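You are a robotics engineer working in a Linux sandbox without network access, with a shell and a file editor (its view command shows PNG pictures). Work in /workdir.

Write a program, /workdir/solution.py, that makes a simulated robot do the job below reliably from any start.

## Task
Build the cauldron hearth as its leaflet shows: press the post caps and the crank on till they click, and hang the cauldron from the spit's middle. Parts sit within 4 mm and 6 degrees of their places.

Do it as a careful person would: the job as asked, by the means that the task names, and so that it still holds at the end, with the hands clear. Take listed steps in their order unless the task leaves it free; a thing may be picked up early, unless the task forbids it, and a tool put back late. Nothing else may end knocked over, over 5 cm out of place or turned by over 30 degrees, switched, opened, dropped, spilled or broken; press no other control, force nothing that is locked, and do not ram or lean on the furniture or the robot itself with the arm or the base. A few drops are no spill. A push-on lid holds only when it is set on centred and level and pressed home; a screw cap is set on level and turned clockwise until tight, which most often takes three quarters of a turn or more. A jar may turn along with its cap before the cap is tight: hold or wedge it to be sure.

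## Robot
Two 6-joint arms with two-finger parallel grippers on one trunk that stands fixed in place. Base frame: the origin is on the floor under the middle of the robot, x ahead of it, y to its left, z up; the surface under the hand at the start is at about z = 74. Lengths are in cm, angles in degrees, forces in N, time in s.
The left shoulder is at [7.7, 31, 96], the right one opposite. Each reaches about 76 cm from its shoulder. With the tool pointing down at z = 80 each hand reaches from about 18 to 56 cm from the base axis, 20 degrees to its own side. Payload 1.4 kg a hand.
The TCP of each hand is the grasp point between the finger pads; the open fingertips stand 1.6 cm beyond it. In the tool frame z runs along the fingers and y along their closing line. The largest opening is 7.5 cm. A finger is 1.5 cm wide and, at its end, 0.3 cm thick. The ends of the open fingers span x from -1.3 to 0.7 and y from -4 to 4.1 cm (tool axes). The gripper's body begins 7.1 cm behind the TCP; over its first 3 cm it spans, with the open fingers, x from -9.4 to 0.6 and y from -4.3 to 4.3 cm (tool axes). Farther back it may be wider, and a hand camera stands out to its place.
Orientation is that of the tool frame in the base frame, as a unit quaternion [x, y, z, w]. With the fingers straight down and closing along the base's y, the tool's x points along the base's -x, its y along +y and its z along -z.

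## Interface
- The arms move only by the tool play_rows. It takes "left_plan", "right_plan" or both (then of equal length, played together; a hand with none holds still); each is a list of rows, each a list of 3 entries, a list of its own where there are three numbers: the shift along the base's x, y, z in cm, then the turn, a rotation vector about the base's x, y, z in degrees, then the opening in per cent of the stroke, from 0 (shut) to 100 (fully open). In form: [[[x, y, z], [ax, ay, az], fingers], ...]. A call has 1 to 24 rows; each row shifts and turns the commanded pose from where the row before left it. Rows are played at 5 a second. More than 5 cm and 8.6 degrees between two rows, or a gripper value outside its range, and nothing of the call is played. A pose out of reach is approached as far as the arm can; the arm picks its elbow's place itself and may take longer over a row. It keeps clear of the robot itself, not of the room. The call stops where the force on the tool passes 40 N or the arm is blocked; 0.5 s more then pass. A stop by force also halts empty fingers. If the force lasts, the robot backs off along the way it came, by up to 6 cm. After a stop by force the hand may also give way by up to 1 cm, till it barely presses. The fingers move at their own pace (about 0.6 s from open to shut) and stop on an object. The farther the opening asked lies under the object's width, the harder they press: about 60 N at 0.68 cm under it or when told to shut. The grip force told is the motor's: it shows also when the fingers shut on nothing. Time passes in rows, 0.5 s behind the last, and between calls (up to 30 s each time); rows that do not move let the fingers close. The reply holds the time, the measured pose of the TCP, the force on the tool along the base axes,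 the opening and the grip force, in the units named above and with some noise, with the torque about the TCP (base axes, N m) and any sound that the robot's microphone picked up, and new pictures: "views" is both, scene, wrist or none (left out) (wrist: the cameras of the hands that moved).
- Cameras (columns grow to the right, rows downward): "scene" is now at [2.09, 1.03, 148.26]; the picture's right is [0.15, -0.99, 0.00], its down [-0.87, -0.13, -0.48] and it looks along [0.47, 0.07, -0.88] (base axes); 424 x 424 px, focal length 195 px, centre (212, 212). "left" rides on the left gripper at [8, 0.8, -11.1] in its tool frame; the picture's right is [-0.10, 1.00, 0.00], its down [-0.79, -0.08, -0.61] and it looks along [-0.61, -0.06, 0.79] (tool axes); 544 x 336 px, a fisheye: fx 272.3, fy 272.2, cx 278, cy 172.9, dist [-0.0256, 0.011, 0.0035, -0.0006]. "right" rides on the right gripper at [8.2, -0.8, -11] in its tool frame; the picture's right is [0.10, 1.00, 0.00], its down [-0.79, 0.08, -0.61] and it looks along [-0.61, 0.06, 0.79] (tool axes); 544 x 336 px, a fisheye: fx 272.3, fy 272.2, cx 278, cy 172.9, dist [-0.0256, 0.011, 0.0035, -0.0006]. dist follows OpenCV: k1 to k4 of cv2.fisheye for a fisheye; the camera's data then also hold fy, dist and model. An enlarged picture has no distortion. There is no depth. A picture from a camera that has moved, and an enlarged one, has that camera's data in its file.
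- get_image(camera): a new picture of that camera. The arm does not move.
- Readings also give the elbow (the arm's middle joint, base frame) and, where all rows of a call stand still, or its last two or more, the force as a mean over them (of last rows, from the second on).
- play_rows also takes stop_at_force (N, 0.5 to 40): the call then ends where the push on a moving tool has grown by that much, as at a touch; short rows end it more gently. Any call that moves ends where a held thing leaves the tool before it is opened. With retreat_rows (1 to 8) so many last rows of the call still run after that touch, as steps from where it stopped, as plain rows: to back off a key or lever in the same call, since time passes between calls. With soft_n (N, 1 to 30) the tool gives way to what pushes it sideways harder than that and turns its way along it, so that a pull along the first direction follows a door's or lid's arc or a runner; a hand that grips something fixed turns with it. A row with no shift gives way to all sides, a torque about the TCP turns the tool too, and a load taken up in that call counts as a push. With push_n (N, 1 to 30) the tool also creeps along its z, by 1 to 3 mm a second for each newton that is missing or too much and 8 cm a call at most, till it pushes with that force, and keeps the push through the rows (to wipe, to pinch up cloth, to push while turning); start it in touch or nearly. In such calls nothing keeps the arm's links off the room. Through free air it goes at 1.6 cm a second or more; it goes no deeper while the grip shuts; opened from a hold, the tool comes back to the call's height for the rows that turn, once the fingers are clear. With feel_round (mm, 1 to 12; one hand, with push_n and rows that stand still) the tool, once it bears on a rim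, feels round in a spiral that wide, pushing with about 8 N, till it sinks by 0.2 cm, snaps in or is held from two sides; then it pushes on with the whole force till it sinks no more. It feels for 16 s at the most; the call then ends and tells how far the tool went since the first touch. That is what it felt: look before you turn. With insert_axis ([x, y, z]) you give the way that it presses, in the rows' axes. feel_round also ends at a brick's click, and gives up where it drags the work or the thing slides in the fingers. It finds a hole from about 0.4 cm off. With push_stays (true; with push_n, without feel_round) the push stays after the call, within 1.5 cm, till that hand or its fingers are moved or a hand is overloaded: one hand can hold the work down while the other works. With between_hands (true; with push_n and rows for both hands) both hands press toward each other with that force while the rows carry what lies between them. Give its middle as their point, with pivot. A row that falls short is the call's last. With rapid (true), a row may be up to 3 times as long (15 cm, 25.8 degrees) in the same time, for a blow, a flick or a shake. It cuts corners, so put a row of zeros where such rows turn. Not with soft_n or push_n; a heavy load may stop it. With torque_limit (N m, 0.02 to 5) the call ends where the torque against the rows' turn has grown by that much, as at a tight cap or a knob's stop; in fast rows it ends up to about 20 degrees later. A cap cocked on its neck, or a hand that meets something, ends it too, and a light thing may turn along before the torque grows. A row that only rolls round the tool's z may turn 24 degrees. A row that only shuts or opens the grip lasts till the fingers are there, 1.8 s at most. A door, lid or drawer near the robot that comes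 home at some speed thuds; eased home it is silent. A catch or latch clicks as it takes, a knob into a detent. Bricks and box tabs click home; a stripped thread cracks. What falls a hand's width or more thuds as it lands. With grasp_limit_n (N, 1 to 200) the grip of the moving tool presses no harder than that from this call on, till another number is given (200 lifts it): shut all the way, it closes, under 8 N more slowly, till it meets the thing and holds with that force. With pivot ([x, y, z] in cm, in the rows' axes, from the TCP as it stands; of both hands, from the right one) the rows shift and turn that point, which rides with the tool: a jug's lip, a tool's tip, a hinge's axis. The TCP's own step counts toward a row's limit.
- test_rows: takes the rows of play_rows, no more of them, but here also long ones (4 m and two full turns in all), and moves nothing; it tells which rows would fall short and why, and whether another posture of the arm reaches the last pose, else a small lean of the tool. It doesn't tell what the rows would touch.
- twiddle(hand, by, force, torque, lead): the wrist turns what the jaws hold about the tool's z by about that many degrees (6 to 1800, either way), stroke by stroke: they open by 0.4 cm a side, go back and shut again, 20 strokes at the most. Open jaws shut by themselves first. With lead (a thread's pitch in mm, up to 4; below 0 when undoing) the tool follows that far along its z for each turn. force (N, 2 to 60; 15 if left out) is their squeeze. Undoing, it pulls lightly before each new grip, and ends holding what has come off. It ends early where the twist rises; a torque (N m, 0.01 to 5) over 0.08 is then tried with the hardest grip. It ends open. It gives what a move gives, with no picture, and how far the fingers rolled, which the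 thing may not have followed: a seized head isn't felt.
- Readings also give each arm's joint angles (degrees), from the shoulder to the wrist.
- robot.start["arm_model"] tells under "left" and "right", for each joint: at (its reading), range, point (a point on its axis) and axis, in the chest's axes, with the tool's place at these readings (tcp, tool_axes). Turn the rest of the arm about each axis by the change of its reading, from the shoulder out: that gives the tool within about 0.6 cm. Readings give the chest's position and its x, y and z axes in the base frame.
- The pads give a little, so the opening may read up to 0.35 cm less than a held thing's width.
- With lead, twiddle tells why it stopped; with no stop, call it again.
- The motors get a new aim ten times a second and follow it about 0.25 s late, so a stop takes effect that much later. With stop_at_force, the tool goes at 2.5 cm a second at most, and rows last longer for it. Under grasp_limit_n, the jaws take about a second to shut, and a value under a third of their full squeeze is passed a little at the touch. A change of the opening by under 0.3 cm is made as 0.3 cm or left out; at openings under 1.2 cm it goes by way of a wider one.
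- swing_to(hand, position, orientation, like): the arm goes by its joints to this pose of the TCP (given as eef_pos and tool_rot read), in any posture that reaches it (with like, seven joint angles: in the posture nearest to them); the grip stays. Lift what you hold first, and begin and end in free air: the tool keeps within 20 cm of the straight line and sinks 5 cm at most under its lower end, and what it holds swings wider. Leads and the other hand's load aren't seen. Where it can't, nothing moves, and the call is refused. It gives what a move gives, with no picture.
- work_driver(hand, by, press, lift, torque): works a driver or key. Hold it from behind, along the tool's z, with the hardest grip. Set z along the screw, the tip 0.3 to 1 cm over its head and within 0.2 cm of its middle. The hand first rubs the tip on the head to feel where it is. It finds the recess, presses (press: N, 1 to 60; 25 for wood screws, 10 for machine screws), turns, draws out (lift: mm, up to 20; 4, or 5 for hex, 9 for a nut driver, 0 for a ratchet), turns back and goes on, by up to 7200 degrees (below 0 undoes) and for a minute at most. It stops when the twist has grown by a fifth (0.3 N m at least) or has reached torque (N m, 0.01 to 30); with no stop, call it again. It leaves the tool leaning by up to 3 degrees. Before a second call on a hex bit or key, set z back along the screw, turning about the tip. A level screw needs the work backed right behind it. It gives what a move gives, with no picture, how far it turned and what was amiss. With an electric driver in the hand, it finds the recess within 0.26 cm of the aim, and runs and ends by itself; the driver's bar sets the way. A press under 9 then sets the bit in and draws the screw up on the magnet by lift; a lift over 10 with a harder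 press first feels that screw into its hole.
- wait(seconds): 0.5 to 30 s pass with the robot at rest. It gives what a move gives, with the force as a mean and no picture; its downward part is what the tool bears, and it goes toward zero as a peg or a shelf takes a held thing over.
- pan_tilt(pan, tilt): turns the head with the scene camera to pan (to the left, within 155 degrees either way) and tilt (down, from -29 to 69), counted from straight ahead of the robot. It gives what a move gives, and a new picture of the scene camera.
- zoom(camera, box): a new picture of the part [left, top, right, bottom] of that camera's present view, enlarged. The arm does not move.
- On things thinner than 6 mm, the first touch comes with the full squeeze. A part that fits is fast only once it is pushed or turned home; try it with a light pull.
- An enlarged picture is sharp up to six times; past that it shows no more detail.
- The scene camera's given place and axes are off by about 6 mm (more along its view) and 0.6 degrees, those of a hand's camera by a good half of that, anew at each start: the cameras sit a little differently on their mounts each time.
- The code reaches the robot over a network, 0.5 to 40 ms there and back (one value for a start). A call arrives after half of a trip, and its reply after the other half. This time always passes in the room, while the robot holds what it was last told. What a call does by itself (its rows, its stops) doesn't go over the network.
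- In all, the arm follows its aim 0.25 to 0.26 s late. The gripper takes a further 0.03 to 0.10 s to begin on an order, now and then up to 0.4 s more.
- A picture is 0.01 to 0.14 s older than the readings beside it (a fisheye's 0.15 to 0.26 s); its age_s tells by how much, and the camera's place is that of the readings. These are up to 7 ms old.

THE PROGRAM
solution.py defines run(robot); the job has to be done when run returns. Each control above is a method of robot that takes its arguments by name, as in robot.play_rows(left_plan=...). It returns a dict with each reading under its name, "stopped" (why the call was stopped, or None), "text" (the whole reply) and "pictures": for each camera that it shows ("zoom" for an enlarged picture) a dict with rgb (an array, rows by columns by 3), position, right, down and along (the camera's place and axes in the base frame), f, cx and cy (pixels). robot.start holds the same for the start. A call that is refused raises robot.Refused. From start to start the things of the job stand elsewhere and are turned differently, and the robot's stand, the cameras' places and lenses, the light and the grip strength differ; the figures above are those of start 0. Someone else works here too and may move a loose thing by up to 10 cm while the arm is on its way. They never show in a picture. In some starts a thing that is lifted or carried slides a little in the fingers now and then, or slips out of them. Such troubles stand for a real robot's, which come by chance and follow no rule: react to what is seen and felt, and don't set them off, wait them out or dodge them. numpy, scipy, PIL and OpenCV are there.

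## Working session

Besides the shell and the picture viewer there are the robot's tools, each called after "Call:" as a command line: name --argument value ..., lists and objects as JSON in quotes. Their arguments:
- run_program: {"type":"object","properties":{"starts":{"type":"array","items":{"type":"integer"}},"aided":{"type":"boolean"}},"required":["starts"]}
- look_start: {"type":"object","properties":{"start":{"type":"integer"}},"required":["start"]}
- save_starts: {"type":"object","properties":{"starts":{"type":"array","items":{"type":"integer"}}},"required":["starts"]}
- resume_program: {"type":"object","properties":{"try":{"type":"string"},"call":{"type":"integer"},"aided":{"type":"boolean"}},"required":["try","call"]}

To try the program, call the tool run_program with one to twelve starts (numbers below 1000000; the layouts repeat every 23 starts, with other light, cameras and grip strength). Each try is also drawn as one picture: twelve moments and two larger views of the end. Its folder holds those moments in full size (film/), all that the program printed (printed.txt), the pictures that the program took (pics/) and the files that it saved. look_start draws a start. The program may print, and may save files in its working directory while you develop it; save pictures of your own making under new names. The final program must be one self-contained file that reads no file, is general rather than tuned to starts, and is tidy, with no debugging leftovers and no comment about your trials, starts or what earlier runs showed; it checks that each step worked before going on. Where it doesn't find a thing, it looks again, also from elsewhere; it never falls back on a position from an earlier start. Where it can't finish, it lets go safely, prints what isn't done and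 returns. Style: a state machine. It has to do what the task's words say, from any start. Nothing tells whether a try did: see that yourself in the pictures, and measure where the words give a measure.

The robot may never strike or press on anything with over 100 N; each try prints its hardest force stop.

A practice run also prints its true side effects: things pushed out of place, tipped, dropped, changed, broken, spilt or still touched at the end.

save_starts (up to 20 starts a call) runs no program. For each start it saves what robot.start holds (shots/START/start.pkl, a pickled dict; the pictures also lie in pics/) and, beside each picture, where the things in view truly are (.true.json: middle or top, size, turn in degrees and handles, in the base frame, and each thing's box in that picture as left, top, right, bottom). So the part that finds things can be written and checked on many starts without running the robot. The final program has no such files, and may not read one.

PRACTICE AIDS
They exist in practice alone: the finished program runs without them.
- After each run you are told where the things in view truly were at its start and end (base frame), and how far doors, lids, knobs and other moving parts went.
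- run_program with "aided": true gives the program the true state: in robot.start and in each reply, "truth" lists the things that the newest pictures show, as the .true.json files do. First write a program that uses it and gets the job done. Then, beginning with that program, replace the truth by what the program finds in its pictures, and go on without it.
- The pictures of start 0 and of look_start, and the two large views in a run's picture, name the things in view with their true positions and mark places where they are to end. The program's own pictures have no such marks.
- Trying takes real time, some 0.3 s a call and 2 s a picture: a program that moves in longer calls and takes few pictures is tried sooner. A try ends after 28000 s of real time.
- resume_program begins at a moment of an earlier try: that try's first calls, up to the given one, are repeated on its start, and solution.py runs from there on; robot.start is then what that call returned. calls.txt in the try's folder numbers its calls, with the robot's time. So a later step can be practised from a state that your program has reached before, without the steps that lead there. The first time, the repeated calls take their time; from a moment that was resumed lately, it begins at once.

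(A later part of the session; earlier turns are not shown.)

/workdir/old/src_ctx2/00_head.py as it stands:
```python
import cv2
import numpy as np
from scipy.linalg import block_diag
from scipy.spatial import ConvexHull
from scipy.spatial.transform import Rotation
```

```bash
cd /workdir; grep -v guess runs/016_start3/full.txt | cut -c1-150 | grep -v "inspect ring False" | awk 'NR<=8 || NR>=19' | head -50; grep "inspect ring" runs/016_start3/full.txt | head -4; ls runs/016_start3/dbg | head -30 | tr '\n' ' '
```

```text
9 - survey 11s
11   cal [15. 30. 79. 66. 76. 16.] [ 0.2  -0.26  0.17] [ 0.77  2.27 -0.43]
13   cal [ 48.   8. 122.  27. 116. -12.] [-0.05 -0.07 -0.12] [ 0.42 -0.17  0.07]
15   cal [ 3. 39. 87. 51. 57. 27.] [-0.01 -0.25 -0.06] [-0.06 -0.07 -0.2 ]
17   cal [  2.  26. 110.  31.  58.  49.] [-0.11 -0.04 -0.05] [-0.11  0.02 -0.1 ]
19   cal [  0.  20. 110.  37.  58.  48.] [0.   0.   0.05] [-0.06 -0.01  0.04]
21   cal [ 36.  45.  58.  78. 104.  18.] [-0.02  0.01 -0.15] [-0.11 -0.28  0.34]
23   cal [ 42.  56.  52.  81. 108. -18.] [ 0.03  0.02 -0.17] [-0.2   0.08  0.3 ]
46   cal [41. 63. 34. 69. 82. 59.] [-0.09  0.07  0.01] [-0.04 -0.04  0.12]
48   cal [41. 61. 37. 69. 81. 59.] [-0.02  0.03 -0.06] [-0.18 -0.11 -0.04]
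50   cal [41. 61. 36. 69. 81. 59.] [-0.02  0.02  0.  ] [-0.08 -0.05 -0.01]
50 - calibrate 38s
54 inspect toadstool True [0.56 0.9 ] [ 38.5 -15.1  77.4] est-true [-0.14 -0.34 -0.  ] tilt 0.6/0
58 inspect pumpkin True [0.74 0.6 ] [ 29.6 -10.6  77.2] est-true [-0.3  -0.11 -0.03] tilt 0.5/0
63 inspect cauldron False [0.58 0.15] [66.9 -3.1 76.2] est-true [ 37.68 -31.71  -3.68] tilt 110.1/0
74 inspect cauldron False [0.09 0.59] [29.2 28.8 79.9] est-true [-0.04  0.14 -0.04] tilt 1.2/0
80 inspect cauldron False [0.63 0.17] [67.2 -4.  76. ] est-true [ 38.01 -32.58  -3.93] tilt 107.2/0
108 inspect cauldron False [-0.66  0.07] [54.9 68.4 75.9] est-true [25.63 39.75 -4.02] tilt 108.0/0
117 inspect cauldron False [-0.68  0.11] [41.2 -1.6 78.6] est-true [ 11.99 -30.18  -1.33] tilt 112.1/0
121 inspect cauldron False [-0.66  0.19] [44.9 -2.2 78.6] est-true [ 15.7  -30.78  -1.3 ] tilt 103.6/0
130 inspect cauldron False [0.48 0.15] [68.  -6.2 76.1] est-true [ 38.73 -34.78  -3.8 ] tilt 108.8/0
138 inspect cauldron False [0.37 0.06] [44.5 68.3 78.8] est-true [15.23 39.68 -1.07] tilt 159.6/0
160 inspect cauldron False [-0.63  0.09] [ 46.3 -33.6  76. ] est-true [ 17.1  -62.2   -3.87] tilt 106.9/0
167 inspect cauldron False [-0.63  0.11] [34.2 18.6 81.8] est-true [  4.95 -10.03   1.95] tilt 10.3/0
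187 inspect cauldron False [0.41 0.21] [66.8 -6.6 76.2] est-true [ 37.54 -35.17  -3.69] tilt 109.8/0
196 inspect cauldron False [-0.88  0.06] [22.6 66.7 76.3] est-true [-6.61 38.05 -3.61] tilt 111.1/0
214 inspect cauldron False [-0.3   0.15] [62. 32. 79.] est-true [32.78  3.41 -0.91] tilt 1.3/0
218 inspect flame True [0.54 0.8 ] [54.  20.5 76.7] est-true [ 0.04  0.15 -0.1 ] tilt 0.3/0
223 inspect cap False [0.26 0.66] [55.  38.7 76.4] est-true [0.75 1.74 0.36] tilt 90.5/0
235 inspect cap False [0.08 0.85] [54.4 37.9 76.1] est-true [0.17 0.86 0.11] tilt 3.7/0
240 inspect cap False [-0.24  0.22] [ 47.1 -41.4  75. ] est-true [ -7.17 -78.37  -1.  ] tilt 131.9/0
268 inspect cap False [0.13 0.67] [54.1 49.2 75. ] est-true [-0.07  0.32 -0.15] tilt 0.6/0
318 inspect cap False [-0.99  0.15] [54.3 33.5 76.1] est-true [ 0.08 -3.55  0.13] tilt 7.3/0
567 inspect cap True [0.74 0.89] [54.1 49.2 75. ] est-true [-0.06  0.32 -0.12] tilt 0.2/0
567 - inspect 521s
567 end 571s
346 inspect ring False [0.84 0.33] [29.2 44.6 75.5] est-true [-0.1   0.26 -0.07] tilt 1.1/0
357 inspect ring False [0.89 0.31] [29.1 44.7 75.6] est-true [-0.23  0.34  0.02] tilt 1.3/0
362 inspect ring False [-0.5   0.06] [34.2 12.4 79.4] est-true [  4.83 -31.94   3.75] tilt 114.4/0
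366 inspect ring False [-0.34  0.17] [28.3 27.2 77.3] est-true [ -1.04 -17.08   1.68] tilt 59.3/0
0054_0.jpg 0054_1.jpg 0058_0.jpg 0058_1.jpg 0063_0.jpg 0063_1.jpg 0074_0.jpg 0074_1.jpg 0080_0.jpg 0080_1.jpg 0108_0.jpg 0108_1.jpg 0117_0.jpg 0117_1.jpg 0121_0.jpg 0121_1.jpg 0130_0.jpg 0130_1.jpg 0138_0.jpg 0138_1.jpg 0160_0.jpg 0160_1.jpg 0167_0.jpg 0167_1.jpg 0187_0.jpg 0187_1.jpg 0196_0.jpg 0196_1.jpg 0214_0.jpg 0214_1.jpg 
```

```bash
cd /workdir && wc -l src/*.py lab/dev.py
```

```text
[ctx3] Cauldron geometry: leaflet orientation needs hand-vs-pot pitch >=72 deg w/ belly grip (mirror orientation >=56) -> needs handover (camera hits table otherwise).
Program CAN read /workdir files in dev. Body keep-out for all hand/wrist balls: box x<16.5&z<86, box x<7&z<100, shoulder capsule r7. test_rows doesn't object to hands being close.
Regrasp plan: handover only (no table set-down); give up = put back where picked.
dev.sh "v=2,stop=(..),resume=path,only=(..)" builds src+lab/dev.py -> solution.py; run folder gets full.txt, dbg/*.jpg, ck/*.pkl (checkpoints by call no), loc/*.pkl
    10 src/00_head.py
   256 src/10_geometry.py
   259 src/20_vision.py
    95 src/25_colour.py
   205 src/30_kit.py
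   204 src/35_world.py
   141 src/40_kinematics.py
    53 src/45_hand.py
   122 src/50_space.py
   117 src/55_grips.py
   202 src/60_arm.py
   121 src/65_seats.py
    25 src/68_plan.py
   107 src/70_search.py
   233 src/80_job.py
   124 lab/dev.py
  2274 total
```

```bash
cd /workdir && cat src/00_head.py src/10_geometry.py src/20_vision.py src/25_colour.py
```

```text
from functools import cached_property
from itertools import chain

import cv2
import numpy as np
from scipy.linalg import block_diag
from scipy.sparse.csgraph import dijkstra
from scipy.spatial import ConvexHull, cKDTree
from scipy.spatial.transform import Rotation

# ---------------------------------------------------------------- geometry

EX, EY, EZ = np.eye(3)


def unit(v):
    v = np.asarray(v, float)
    return v / np.maximum(np.linalg.norm(v, axis=-1, keepdims=True), 1e-12)


def turn(axis, degrees):
    return cv2.Rodrigues(unit(axis) * np.radians(degrees))[0]


def rotvec(R):
    return Rotation.from_matrix(R).as_rotvec()


def turn_onto(a, b):
    """The shortest rotation that takes direction a to direction b."""
    a, b = unit(a), unit(b)
    axis = np.cross(a, b)
    if np.linalg.norm(axis) < 1e-9:
        axis = np.cross(a, EX if abs(a[0]) < 0.9 else EY)
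    return turn(axis, angle(a, b))


def angle(a, b):
    return float(np.degrees(np.arccos(np.clip(unit(a) @ unit(b), -1, 1))))


def pose(R=np.eye(3), p=(0, 0, 0)):
    """One pose, or a stack of them."""
    T = np.zeros((np.shape(R)[:-2] or np.shape(p)[:-1]) + (4, 4))
    T[..., :3, :3], T[..., :3, 3], T[..., 3, 3] = R, p, 1
    return T


def shift(*p):
    return pose(p=np.ravel(p))


def inverse(T):
    R = T[..., :3, :3].swapaxes(-1, -2)
    return pose(R, -(R @ T[..., :3, 3:])[..., 0])


def carry(T, points):
    """Points moved by one pose, or by each of a stack."""
    turned = np.asarray(points, float) @ T[..., :3, :3].swapaxes(-1, -2)
    return turned + (T[..., None, :3, 3] if np.ndim(points) > 1 else T[..., :3, 3])


def twist(A, B):
    """Shift (cm) and turn (radians) that take pose B to pose A, in the outer axes."""
    return np.r_[A[:3, 3] - B[:3, 3], rotvec(A[:3, :3] @ B[:3, :3].T)]


def nudge(T, x):
    return pose(cv2.Rodrigues(np.array(x[3:], float))[0] @ T[:3, :3], T[:3, 3] + x[:3])


def gap(A, B):
    """Distance (cm) and angle (degrees) between two poses."""
    x = twist(A, B)
    return float(np.linalg.norm(x[:3])), float(np.degrees(np.linalg.norm(x[3:])))


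def spread(cm, degrees, axes=None):
    """Covariance of a pose; either figure may be given for each of the three axes."""
    sigma = np.r_[np.broadcast_to(cm, 3), np.radians(np.broadcast_to(degrees, 3))]
    M = np.kron(np.eye(2), np.eye(3) if axes is None else axes)
    return (M * sigma ** 2) @ M.T


class Solid:
    """A convex piece of a shape."""

    def __init__(self, points, colour):
        hull = ConvexHull(points)
        self.colour = colour
        self.points = hull.points[hull.vertices]
        _, first, face = np.unique(np.round(hull.equations, 3) + 0.0, axis=0,
                                   return_index=True, return_inverse=True)
        face = face.ravel()
        self.planes = hull.equations[first]
        self.centre = (self.points.min(0) + self.points.max(0)) / 2
        self.radius = np.linalg.norm(self.points - self.centre, axis=1).max()
        edges = []
        for f, neighbours in enumerate(hull.neighbors):
            for k, g in enumerate(neighbours):
                if f < g and face[f] != face[g]:
                    a, b = hull.points[np.delete(hull.simplices[f], k)]
                    edges += pieces(a, b, hull.equations[f, :3], hull.equations[g, :3])
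        self.edges = np.array(edges)
        self.triangles, self.normals = hull.points[hull.simplices], hull.equations[:, :3]


def pieces(a, b, n0, n1):
    """An edge with its two face normals, cut into lengths of 3 cm at most."""
    ends = np.linspace(a, b, int(np.linalg.norm(np.subtract(b, a)) / 3) + 2)
    return [np.array([p, q, n0, n1], float) for p, q in zip(ends, ends[1:])]


def circle(radius, z=0.0, n=24, centre=(0, 0), phase=0.0):
    a = np.radians(phase) + np.arange(n) * 2 * np.pi / n
    return np.c_[centre[0] + radius * np.cos(a), centre[1] + radius * np.sin(a), np.full(n, z)]


def rectangle(x, y, z, centre=(0, 0)):
    return np.array([[centre[0] + i * x / 2, centre[1] + j * y / 2, z]
                     for i, j in ((1, 1), (-1, 1), (-1, -1), (1, -1))])


def directions(n):
    """Unit vectors spread evenly over the sphere."""
    k = np.arange(n) + 0.5
    z, a = 1 - 2 * k / n, k * np.pi * (3 - 5 ** 0.5)
    return np.c_[np.sqrt(1 - z * z) * np.cos(a), np.sqrt(1 - z * z) * np.sin(a), z]


def box(x, y, z, colour, T=None):
    """A block between the given limits on each axis."""
    corners = [[i, j, k] for i in x for j in y for k in z]
    return Solid(carry(pose() if T is None else T, corners), colour)


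def prism(outline, z, colour, T=None):
    """A convex outline in the xy plane, drawn out between two heights."""
    return Solid(carry(pose() if T is None else T, [[*p[:2], k] for p in outline for k in z]), colour)


def band(inner, outer, z, colour, n):
    """A flat ring in n pieces."""
    a, b = circle(inner, 0, n), circle(outer, 0, n)
    return [prism([a[i - 1], b[i - 1], a[i], b[i]], z, colour) for i in range(n)]


def lathe(profile, colour, T=None, n=24):
    """A body of revolution about z, from (radius, z) pairs."""
    points = np.vstack([circle(r, z, n) if r else [[0, 0, z]] for r, z in profile])
    return Solid(carry(pose() if T is None else T, points), colour)


def ball(radius, height, centre, colour, n=16):
    a = np.linspace(0, np.pi, n // 2 + 1)
    profile = [(round(radius * np.sin(t), 9), height * np.cos(t)) for t in a]
    return lathe(profile, colour, shift(centre), n)


def rod(a, b, radius, colour, n=16):
    d = np.subtract(b, a)
    return lathe([(radius, 0), (radius, np.linalg.norm(d))], colour, pose(turn_onto(EZ, d), a), n)


OUTLINE, RIM, JOINT = range(3)


def mark(points, normal=EZ, kind=RIM, closed=True):
    """Lines on a face: the rim of a hole (listed anticlockwise) or a dark joint."""
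    points = list(points)
    ends = zip(points, points[1:] + points[:1] if closed else points[1:])
    return [(e, kind) for a, b in ends for e in pieces(a, b, normal, normal)]


class Shape:
    """Convex pieces and the lines drawn on them."""

    def __init__(self, solids, marks=()):
        self.solids = solids
        self.points = np.vstack([s.points for s in solids])
        self.centre = (self.points.min(0) + self.points.max(0)) / 2
        self.radius = np.linalg.norm(self.points - self.centre, axis=1).max()
        edges = np.concatenate([s.edges for s in solids])
        middle, n0, n1 = edges[:, :2].mean(1), edges[:, 2], edges[:, 3]
        bare = np.minimum(self.distance(middle + 0.03 * n0 - 0.01 * n1, 0.1),
                          self.distance(middle + 0.03 * n1 - 0.01 * n0, 0.1)) > 0
        self.edges = np.concatenate([edges[bare]] + [e[None] for e, _ in marks])
        self.kind = np.array([OUTLINE] * bare.sum() + [k for _, k in marks])
        self.sharp = (self.edges[:, 2] * self.edges[:, 3]).sum(1) < 0.6

    def surface(self, spacing):
        """Points about evenly spread over the outside, their normals, colours and the area of each."""
        triangles = np.concatenate([s.triangles for s in self.solids])
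        normals = np.concatenate([s.normals for s in self.solids])
        colours = np.array([s.colour for s in self.solids for _ in s.normals])
        sides = triangles[:, 1:] - triangles[:, :1]
        total = np.cumsum(np.linalg.norm(np.cross(sides[:, 0], sides[:, 1]), axis=1) / 2)
        k = np.searchsorted(total, np.arange(0.5, total[-1] / spacing ** 2 - 0.5) * spacing ** 2)
        u = np.outer(np.arange(len(k)), (0.7548777, 0.5698403)) % 1
        u = np.where(u.sum(1, keepdims=True) > 1, 1 - u, u)
        points = triangles[k, 0] + (u[:, :, None] * sides[k]).sum(1)
        bare = self.distance(points + 0.02 * normals[k], 0.1) > 0
        return points[bare], normals[k][bare], colours[k][bare], spacing ** 2

    @cached_property
    def dots(self):
        """Points that stand for the shape in tests of clearance."""
        points, _, _, area = self.surface(0.5)
        return self.surface(max(0.25, np.sqrt(len(points) * area / 3000)))[0]

    def blocks(self, eye, points, margin=0.0):
        """Which sight lines from eye to the points (in the shape's frame) pass through it."""
        length = np.linalg.norm(points - eye, axis=1)
        rays = (points - eye) / length[:, None]
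        length = length - 0.04 - 2 * margin
        hit = np.zeros(len(points), bool)
        for s in self.solids:
            to = s.centre - eye
            along = rays @ to
            reach = s.radius + margin
            near = np.flatnonzero(~hit & (to @ to - along ** 2 < reach ** 2) & (along - reach < length))
            if len(near):
                height = s.planes[:, :3] @ eye + s.planes[:, 3] - margin + 0.01
                slope = rays[near] @ s.planes[:, :3].T
                t = -height / np.where(np.abs(slope) < 1e-9, 1e-9, slope)
                enter = np.where(slope < 0, t, 0).max(1)
                leave = np.where(slope >= 0, t, np.inf).min(1)
                hit[near] = enter < np.minimum(leave, length[near])
        return hit

    def distance(self, points, limit=2.0):
        """About how far each point (in the shape's frame) lies outside it, up to a limit."""
        best = np.full(len(points), limit)
        close = np.flatnonzero(((points - self.centre) ** 2).sum(1) < (self.radius + limit) ** 2)
        for s in self.solids if len(close) else ():
            near = close[((points[close] - s.centre) ** 2).sum(1) < (s.radius + limit) ** 2]
            if len(near):
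                d = (points[near] @ s.planes[:, :3].T + s.planes[:, 3]).max(1)
                best[near] = np.minimum(best[near], d)
        return best


class Frame:
    """A pose, perhaps riding on another one, with the shape that sits there."""

    def __init__(self, T, parent=None, shape=None, margin=0.0):
        self.local, self.parent, self.shape, self.margin = T, parent, shape, margin

    @property
    def T(self):
        return self.local if self.parent is None else self.parent.T @ self.local

    @T.setter
    def T(self, T):
        self.local = T if self.parent is None else inverse(self.parent.T) @ T

    def attach(self, parent):
        T = self.T
        self.parent = parent
        self.T = T

    def rides_on(self, other):
        return self is other or (self.parent is not None and self.parent.rides_on(other))


# ---------------------------------------------------------------- fitting shapes to pictures

# Log colour is split into brightness and two tints; tints count more, as shadows leave them alone.
TINTS = np.array([[1 / 3, 1 / 3, 1 / 3], [1.6, -1.6, 0], [0, 1.3, -1.3]], np.float32)


class View:
    """An enlarged (pinhole) picture, the frame of its camera and the pieces of the robot that may show in it."""

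    def __init__(self, source, picture, camera, screens=()):
        self.source, self.camera, self.screens = source, camera, list(screens)
        self.balance = self.doubt = None
        self.rgb = np.asarray(picture["rgb"])
        self.f = picture["f"]
        self.centre = np.array([picture["cx"], picture["cy"]]) - 0.5
        self.size = np.array(self.rgb.shape[1::-1])
        smooth = cv2.GaussianBlur(self.rgb.astype(np.float32), (0, 0), 0.8)
        self.tone = np.log(smooth + 14) @ TINTS.T

    def project(self, points):
        d = carry(inverse(self.camera.T), points)
        return self.centre + self.f * d[..., :2] / np.maximum(d[..., 2:], 0.5)

    def rays(self, pixels):
        d = np.c_[(np.atleast_2d(pixels) - self.centre) / self.f, np.ones(len(np.atleast_2d(pixels)))]
        return unit(d @ self.camera.T[:3, :3].T)

    def at_height(self, pixels, z):
        eye, d = self.camera.T[:3, 3], self.rays(pixels)
        return eye + d * ((z - eye[2]) / d[:, 2])[:, None]

    def holds(self, pixels, border=0):
        return np.all((pixels >= border) & (pixels <= self.size - 1 - border), axis=-1)

    def sample(self, pixels, image=None):
        grid = pixels.reshape(len(pixels), -1, 2).astype(np.float32)
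        out = cv2.remap(self.tone if image is None else image, grid, None, cv2.INTER_LINEAR,
                        borderMode=cv2.BORDER_REPLICATE)
        return out.reshape(pixels.shape[:-1] + out.shape[2:])

    def hidden(self, points, bodies):
        hit = np.zeros(len(points), bool)
        eye = self.camera.T[:3, 3]
        length = np.linalg.norm(points - eye, axis=1)
        rays = (points - eye) / length[:, None]
        for body in bodies + self.screens:
            T, reach = body.T, body.shape.radius + body.margin
            to = carry(T, body.shape.centre) - eye
            along = rays @ to
            near = np.flatnonzero(~hit & (to @ to - along ** 2 < reach ** 2) & (along - reach < length))
            if len(near):
                back = inverse(T)
                hit[near] = body.shape.blocks(carry(back, eye), carry(back, points[near]), body.margin)
        return hit


class Edges:
    """Points on the edges of a body that a view should show."""

    def __init__(self, view, body, others, most=260):
        self.view, self.body = view, body
        shape, T = body.shape, body.T
        e = shape.edges
        eye = carry(inverse(T), view.camera.T[:3, 3])
        facing = (unit(eye - e[:, 0])[:, None] * e[:, 2:]).sum(2)
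        contour = (facing[:, 0] > 0) != (facing[:, 1] > 0)
        drawn = shape.sharp | (shape.kind != OUTLINE)
        chosen = np.flatnonzero(contour | (drawn & (facing.min(1) > 0.15)))
        ends = view.project(carry(T, e[chosen, :2]))
        length = np.linalg.norm(ends[:, 1] - ends[:, 0], axis=1)
        length *= view.holds(ends, -60).any(1) & (length < 900)
        total = np.cumsum(length)
        self.step = max(3.0, length.sum() / most)
        at = np.arange(self.step / 2, length.sum(), self.step)
        k = np.minimum(np.searchsorted(total, at), len(total) - 1)
        part = ((total[k] - at) / length[k])[:, None]
        index = chosen[k]
        points = e[index, 0] * part + e[index, 1] * (1 - part)
        sight = unit(points - eye)
        outward = unit(e[index, 2] + e[index, 3])
        across = unit(np.cross(sight, e[index, 1] - e[index, 0]))
        across *= np.where(contour[index] & ((across * outward).sum(1) < 0), -1, 1)[:, None]
        smooth = contour[index] & ~shape.sharp[index]
        across[smooth] = unit(outward - sight * (outward * sight).sum(1, keepdims=True))[smooth]
        world = carry(T, points)
        keep = view.holds(view.project(world), 3)
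        self.framed = int(keep.sum())
        keep[keep] = ~shape.blocks(eye, points[keep])
        self.own = int(keep.sum())
        keep[keep] = ~view.hidden(world[keep], [b for b in others if b is not body])
        self.points, self.across = points[keep], across[keep]
        self.kind, self.contour = shape.kind[index][keep], contour[index][keep]
        self.place()

    def __len__(self):
        return len(self.points)

    def place(self):
        """Project the points and the directions across their edges."""
        T = self.body.T
        self.world = carry(T, self.points)
        self.pixels = self.view.project(self.world)
        along = np.cross(self.across @ T[:3, :3].T, unit(self.world - self.view.camera.T[:3, 3]))
        self.tangent = unit(self.view.project(self.world + 0.01 * along) - self.pixels)
        normal = self.tangent[:, ::-1] * [1, -1]
        outward = self.view.project(self.world + 0.01 * self.across @ T[:3, :3].T) - self.pixels
        self.normal = normal * np.sign((normal * outward).sum(1, keepdims=True))

    def response(self, pixels, reach):
        """How much the picture looks like each point's edge, pixel by pixel across it."""
        steps = np.arange(-reach - 4, reach + 5)[None, :, None, None]
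        side = np.array([-1.5, 0, 1.5])[None, None, :, None]
        grid = pixels[:, None, None] + steps * self.normal[:, None, None] + side * self.tangent[:, None, None]
        tone = self.view.sample(grid).mean(2)
        out = np.linalg.norm(tone[:, 5:-3] - tone[:, 3:-5], axis=2)
        joint = self.kind == JOINT
        if joint.any():
            grey = tone[joint, :, 0]
            middle = (grey[:, 3:-5] + 2 * grey[:, 4:-4] + grey[:, 5:-3]) / 4
            sides = (grey[:, :-8] + grey[:, 1:-7] + grey[:, 7:-1] + grey[:, 8:]) / 4
            out[joint] = 1.5 * np.maximum(sides - middle, 0)
        return out

    def measure(self, reach):
        """Pick for each point the likeliest edge within reach; note where and how clear it is."""
        r = self.response(self.pixels, reach + 1)
        mid = r[:, 1:-1]
        peak = (mid >= r[:, :-2]) & (mid > r[:, 2:])
        steps = np.arange(-reach, reach + 1)
        worth = peak * mid / (mid + 0.2) * np.exp(-0.5 * (steps / (0.6 * reach)) ** 2)
        k = worth.argmax(1)
        i = np.arange(len(k))
        a, b, c = r[i, k], r[i, k + 1], r[i, k + 2]
        offset = steps[k] + np.clip(0.5 * (a - c) / np.minimum(a - 2 * b + c, -1e-6), -0.5, 0.5)
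        self.found = self.pixels + offset[:, None] * self.normal
        self.clear = np.clip((b - 0.035) / 0.09, 0, 1) * (worth[i, k] > 0)
        self.weight = self.clear * worth[i, k] / (worth.sum(1) + 1e-6) * np.where(
            self.contour | (self.kind != OUTLINE), 1.0, 0.4)

    def miss(self):
        return ((self.pixels - self.found) * self.normal).sum(1)

    def pull(self):
        """How each point's miss grows as the point moves in the room."""
        C = self.view.camera.T
        d = carry(inverse(C), self.world)
        n = self.normal
        g = np.c_[n, -(n * d[:, :2]).sum(1) / d[:, 2]] * (self.view.f / d[:, 2:])
        return g @ C[:3, :3].T

    def support(self):
        """The share of the outline, rims and joints that lies on an edge of the picture."""
        main = self.contour | (self.kind != OUTLINE)
        if main.sum() < 4:
            return 0.0
        distance = np.linalg.norm(self.world.mean(0) - self.view.camera.T[:3, 3])
        within = max(1.3, 0.035 * self.view.f / distance)
        return float((self.clear * np.exp(-0.5 * (self.miss() / within) ** 2))[main].mean())


def support(edges):
    """The support of one body in several views, each counted by how much of it shows there."""
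    return float(np.average([e.support() for e in edges], weights=[len(e) + 1e-6 for e in edges]))


class Free:
    """A frame that a fit may move, with the covariance (in its parent's axes) that it has beforehand."""

    def __init__(self, frame, covariance):
        self.frame, self.mean, self.covariance = frame, frame.local.copy(), covariance
        self.axes = np.kron(np.eye(2), np.eye(3) if frame.parent is None else frame.parent.T[:3, :3])
        self.prior = np.linalg.inv(self.axes @ covariance @ self.axes.T)

    def centre(self):
        return self.mean if self.frame.parent is None else self.frame.parent.T @ self.mean

    def reset(self):
        self.frame.local = self.mean.copy()


def fit(sights, free, others, reaches=(10, 7, 5, 3, 3), most=260):
    """Move the free frames till the bodies' edges lie on those of the pictures.

    sights are (view, body) pairs; others are the bodies that may stand in front.
    Returns the edges of each sight; each Free gets the covariance that is left."""
    size = 6 * len(free)
    edges = []
    for reach in reaches:
        edges = [Edges(view, body, others, most) for view, body in sights]
        seen = [e for e in edges if len(e)]
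        for e in seen:
            e.measure(reach)
        for _ in range(3 if free else 0):
            H, b = np.zeros((size, size)), np.zeros(size)
            for i, v in enumerate(free):
                s = slice(6 * i, 6 * i + 6)
                H[s, s] = v.prior
                b[s] = v.prior @ twist(v.frame.T, v.centre())
            for e in seen:
                miss, pull = e.miss(), e.pull()
                J = np.zeros((len(e), size))
                for i, v in enumerate(free):
                    sign = int(e.body.rides_on(v.frame)) - int(e.view.camera.rides_on(v.frame))
                    if sign:
                        J[:, 6 * i:6 * i + 6] = sign * np.c_[pull, np.cross(e.world - v.frame.T[:3, 3], pull)]
                noise = 0.5 + 0.25 * reach
                w = e.weight / (1 + (miss / (0.2 + 0.3 * reach)) ** 2) ** 2 / noise ** 2 * min(1, e.step / 8)
                H += (J.T * w) @ J
                b += J.T @ (w * miss)
            C = np.linalg.inv(H)
            x = -C @ b
            for i, v in enumerate(free):
                s = slice(6 * i, 6 * i + 6)
                v.frame.T, v.covariance = nudge(v.frame.T, x[s]), v.axes.T @ C[s, s] @ v.axes
            for e in seen:
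                e.place()
    return edges


def best_shift(edges, reach, doubt=None):
    """The shift (pixels) within reach that lays all these edges of one view on the picture's."""
    edges = [e for e in edges if len(e)]
    if not edges:
        return np.zeros(2)
    view = edges[0].view
    scale = max(1, int(np.ceil(reach / 9)))
    tone = cv2.GaussianBlur(view.tone, (0, 0), 0.6 * scale)
    du = cv2.Sobel(tone, -1, 1, 0, ksize=1) * scale
    dv = cv2.Sobel(tone, -1, 0, 1, ksize=1) * scale
    steps = np.arange(-9, 10) * scale
    shifts = np.stack(np.meshgrid(steps, steps), -1).reshape(-1, 2)
    score = np.zeros(len(shifts))
    for e in edges:
        use = e.kind != JOINT
        if use.any():
            grid, n = e.pixels[use, None] + shifts, e.normal[use, None, None]
            a, b = view.sample(grid, du), view.sample(grid, dv)
            across = np.linalg.norm(a * n[..., 0] + b * n[..., 1], axis=2)
            along = np.linalg.norm(a * n[..., 1] - b * n[..., 0], axis=2)
            r = np.maximum(across - along, 0)
            score += e.step * (r / (r + 0.15)).sum(0)
    score *= np.exp(-0.5 * (shifts ** 2).sum(1) / (doubt or 2.0 * reach) ** 2)
    return shifts[score.argmax()].astype(float)


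def take_shift(edges, pixels, free):
    """Move one free frame, as its prior likes best, so that these edges shift by so many pixels."""
    e = max(edges, key=len)
    if not len(e):
        return
    C = e.view.camera.T
    point = e.world.mean(0)
    d = carry(inverse(C), point)
    g = np.c_[np.eye(2), -d[:2] / d[2]] * e.view.f / d[2] @ C[:3, :3].T
    J = np.c_[g, np.cross(point - free.frame.T[:3, 3], g)] * (1 if e.body.rides_on(free.frame) else -1)
    P = np.linalg.inv(free.prior)
    free.frame.T = nudge(free.frame.T, P @ J.T @ np.linalg.solve(J @ P @ J.T + np.eye(2), pixels))


# ---------------------------------------------------------------- finding shapes by their colours

# Tone of each material as against the board's, then its spread in brightness and in tint.
PALETTE = {
    "board": ((0.0, 0.0, 0.0), 0.4, 0.06), "table": ((0.2, -0.13, -0.09), 0.4, 0.055),
    "mat": ((-0.06, -0.92, -0.23), 0.35, 0.1), "holder": ((-0.1, -0.1, -0.1), 0.4, 0.06),
    "slab": ((-0.11, -0.33, -0.4), 0.25, 0.06), "paper": ((0.0, -0.32, -0.37), 0.6, 0.15),
    "white": ((0.3, -0.29, -0.32), 0.35, 0.08), "grey": ((-0.45, -0.3, -0.35), 0.35, 0.08),
    "black": ((-0.95, -0.3, -0.38), 0.35, 0.11), "steel": ((-0.1, -0.27, -0.33), 0.6, 0.11),
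    "brass": ((-0.38, 0.05, 0.48), 0.45, 0.18), "copper": ((-0.43, 0.46, 0.13), 0.4, 0.14),
    "red": ((-0.42, 0.95, -0.22), 0.45, 0.26), "orange": ((-0.22, 0.58, 0.5), 0.4, 0.22),
    "bark": ((-0.55, -0.01, -0.18), 0.3, 0.07), "wood": ((-0.62, 0.25, 0.05), 0.35, 0.1),
    "brew": ((-0.36, -1.29, 1.05), 0.4, 0.3)}
GROUNDS = ("board", "table", "mat")
BEARINGS = directions(160)


class Skin:
    """Points on a shape, and the area that each stands for as seen from each bearing."""

    def __init__(self, shape):
        points, _, _, area = shape.surface(0.3)
        self.points, normals, self.colours, area = shape.surface(np.sqrt(len(points) * area / 260))
        self.palette = sorted(set(self.colours))
        self.shown = np.array([area * np.maximum(normals @ d, 0) * ~shape.blocks(100 * d, self.points + 0.03 * normals)
                               for d in BEARINGS], np.float32)
        self.area = float(np.median(self.shown.sum(1)))


class Colours:
    """For each pixel of a view, how much more it looks like a given material than like its ground."""

    def __init__(self, view, bodies, slab):
        self.view = view
        self.tone = view.tone[::2, ::2] - view.balance
        self.ground = np.max([self.likeness(c) for c in GROUNDS], axis=0) + 0.003
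        self.ground = np.maximum(self.ground, self.likeness("slab") * self.cover(slab, slab.shape.solids[:1]))
        self.known = np.zeros_like(self.ground)
        for body in bodies + view.screens:
            for colour in {s.colour for s in body.shape.solids}:
                cover = self.cover(body, [s for s in body.shape.solids if s.colour == colour])
                if cover.any():
                    self.known = np.maximum(self.known, cv2.dilate(cover, np.ones((5, 5))) * 4 * self.likeness(colour))
        self.maps = {}

    def likeness(self, colour):
        mean, light, tint = PALETTE[colour]
        z = (self.tone - np.float32(mean)) / np.float32([light, tint, tint])
        return (1 + (z * z).sum(2) / 6) ** -4.5 * np.float32(0.06 / tint)

    def cover(self, body, solids):
        mask = np.zeros(self.tone.shape[:2], np.uint8)
        back = inverse(self.view.camera.T) @ body.T
        for solid in solids:
            d = carry(back, solid.points)
            d = d[d[:, 2] > 1]
            if len(d) > 2:
                pixels = (self.view.centre + self.view.f * d[:, :2] / d[:, 2:]) / 2
                cv2.fillConvexPoly(mask, cv2.convexHull(np.round(pixels).astype(np.int32)), 1)
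        return mask

    def odds(self, colour, blur=0):
        if (colour, blur) not in self.maps:
            if blur:
                out = cv2.GaussianBlur(self.odds(colour), (0, 0), blur / 2)
            else:
                own = self.likeness(colour)
                out = (own - self.ground) / (own + self.ground + self.known)
            self.maps[colour, blur] = out
        return self.maps[colour, blur]

    def score(self, skin, R, p, blur=0.0):
        """For each pose, the area (cm2) that looks as it should less the area that doesn't, and all that shows."""
        C = self.view.camera.T
        to_eye = C[:3, 3] - p
        shown = skin.shown[(np.einsum("nij,ni->nj", R, to_eye) @ BEARINGS.T).argmax(1)]
        d = (skin.points @ (C[:3, :3].T @ R).transpose(0, 2, 1) - (to_eye @ C[:3, :3])[:, None]).astype(np.float32)
        pixels = (np.float32(self.view.centre) + np.float32(self.view.f) * d[..., :2] / np.maximum(d[..., 2:], 1)) / 2
        blur = round(blur * self.view.f / np.linalg.norm(to_eye[0]) / 2) * 2
        total = np.zeros(len(p))
        for colour in skin.palette:
            k = skin.colours == colour
            odds = cv2.remap(self.odds(colour, blur), pixels[:, k], None, cv2.INTER_LINEAR)
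            total += (odds * shown[:, k]).sum(1)
        return total, shown.sum(1)

    def spots(self, colour, z, area):
        """Patches of a colour that are about as large as the given area, as points at height z."""
        mask = (self.odds(colour, 3) > 0.25).astype(np.uint8)
        _, _, stats, centres = cv2.connectedComponentsWithStats(cv2.morphologyEx(mask, cv2.MORPH_CLOSE, np.ones((3, 3))))
        if len(centres) < 2:
            return []
        points = self.view.at_height(2 * centres[1:], z)
        size = stats[1:, 4] * (2 * np.linalg.norm(points - self.view.camera.T[:3, 3], axis=1) / self.view.f) ** 2 / area
        return [(min(s, 1 / s), p) for s, p in zip(size, points) if 0.06 < s < 4]
```

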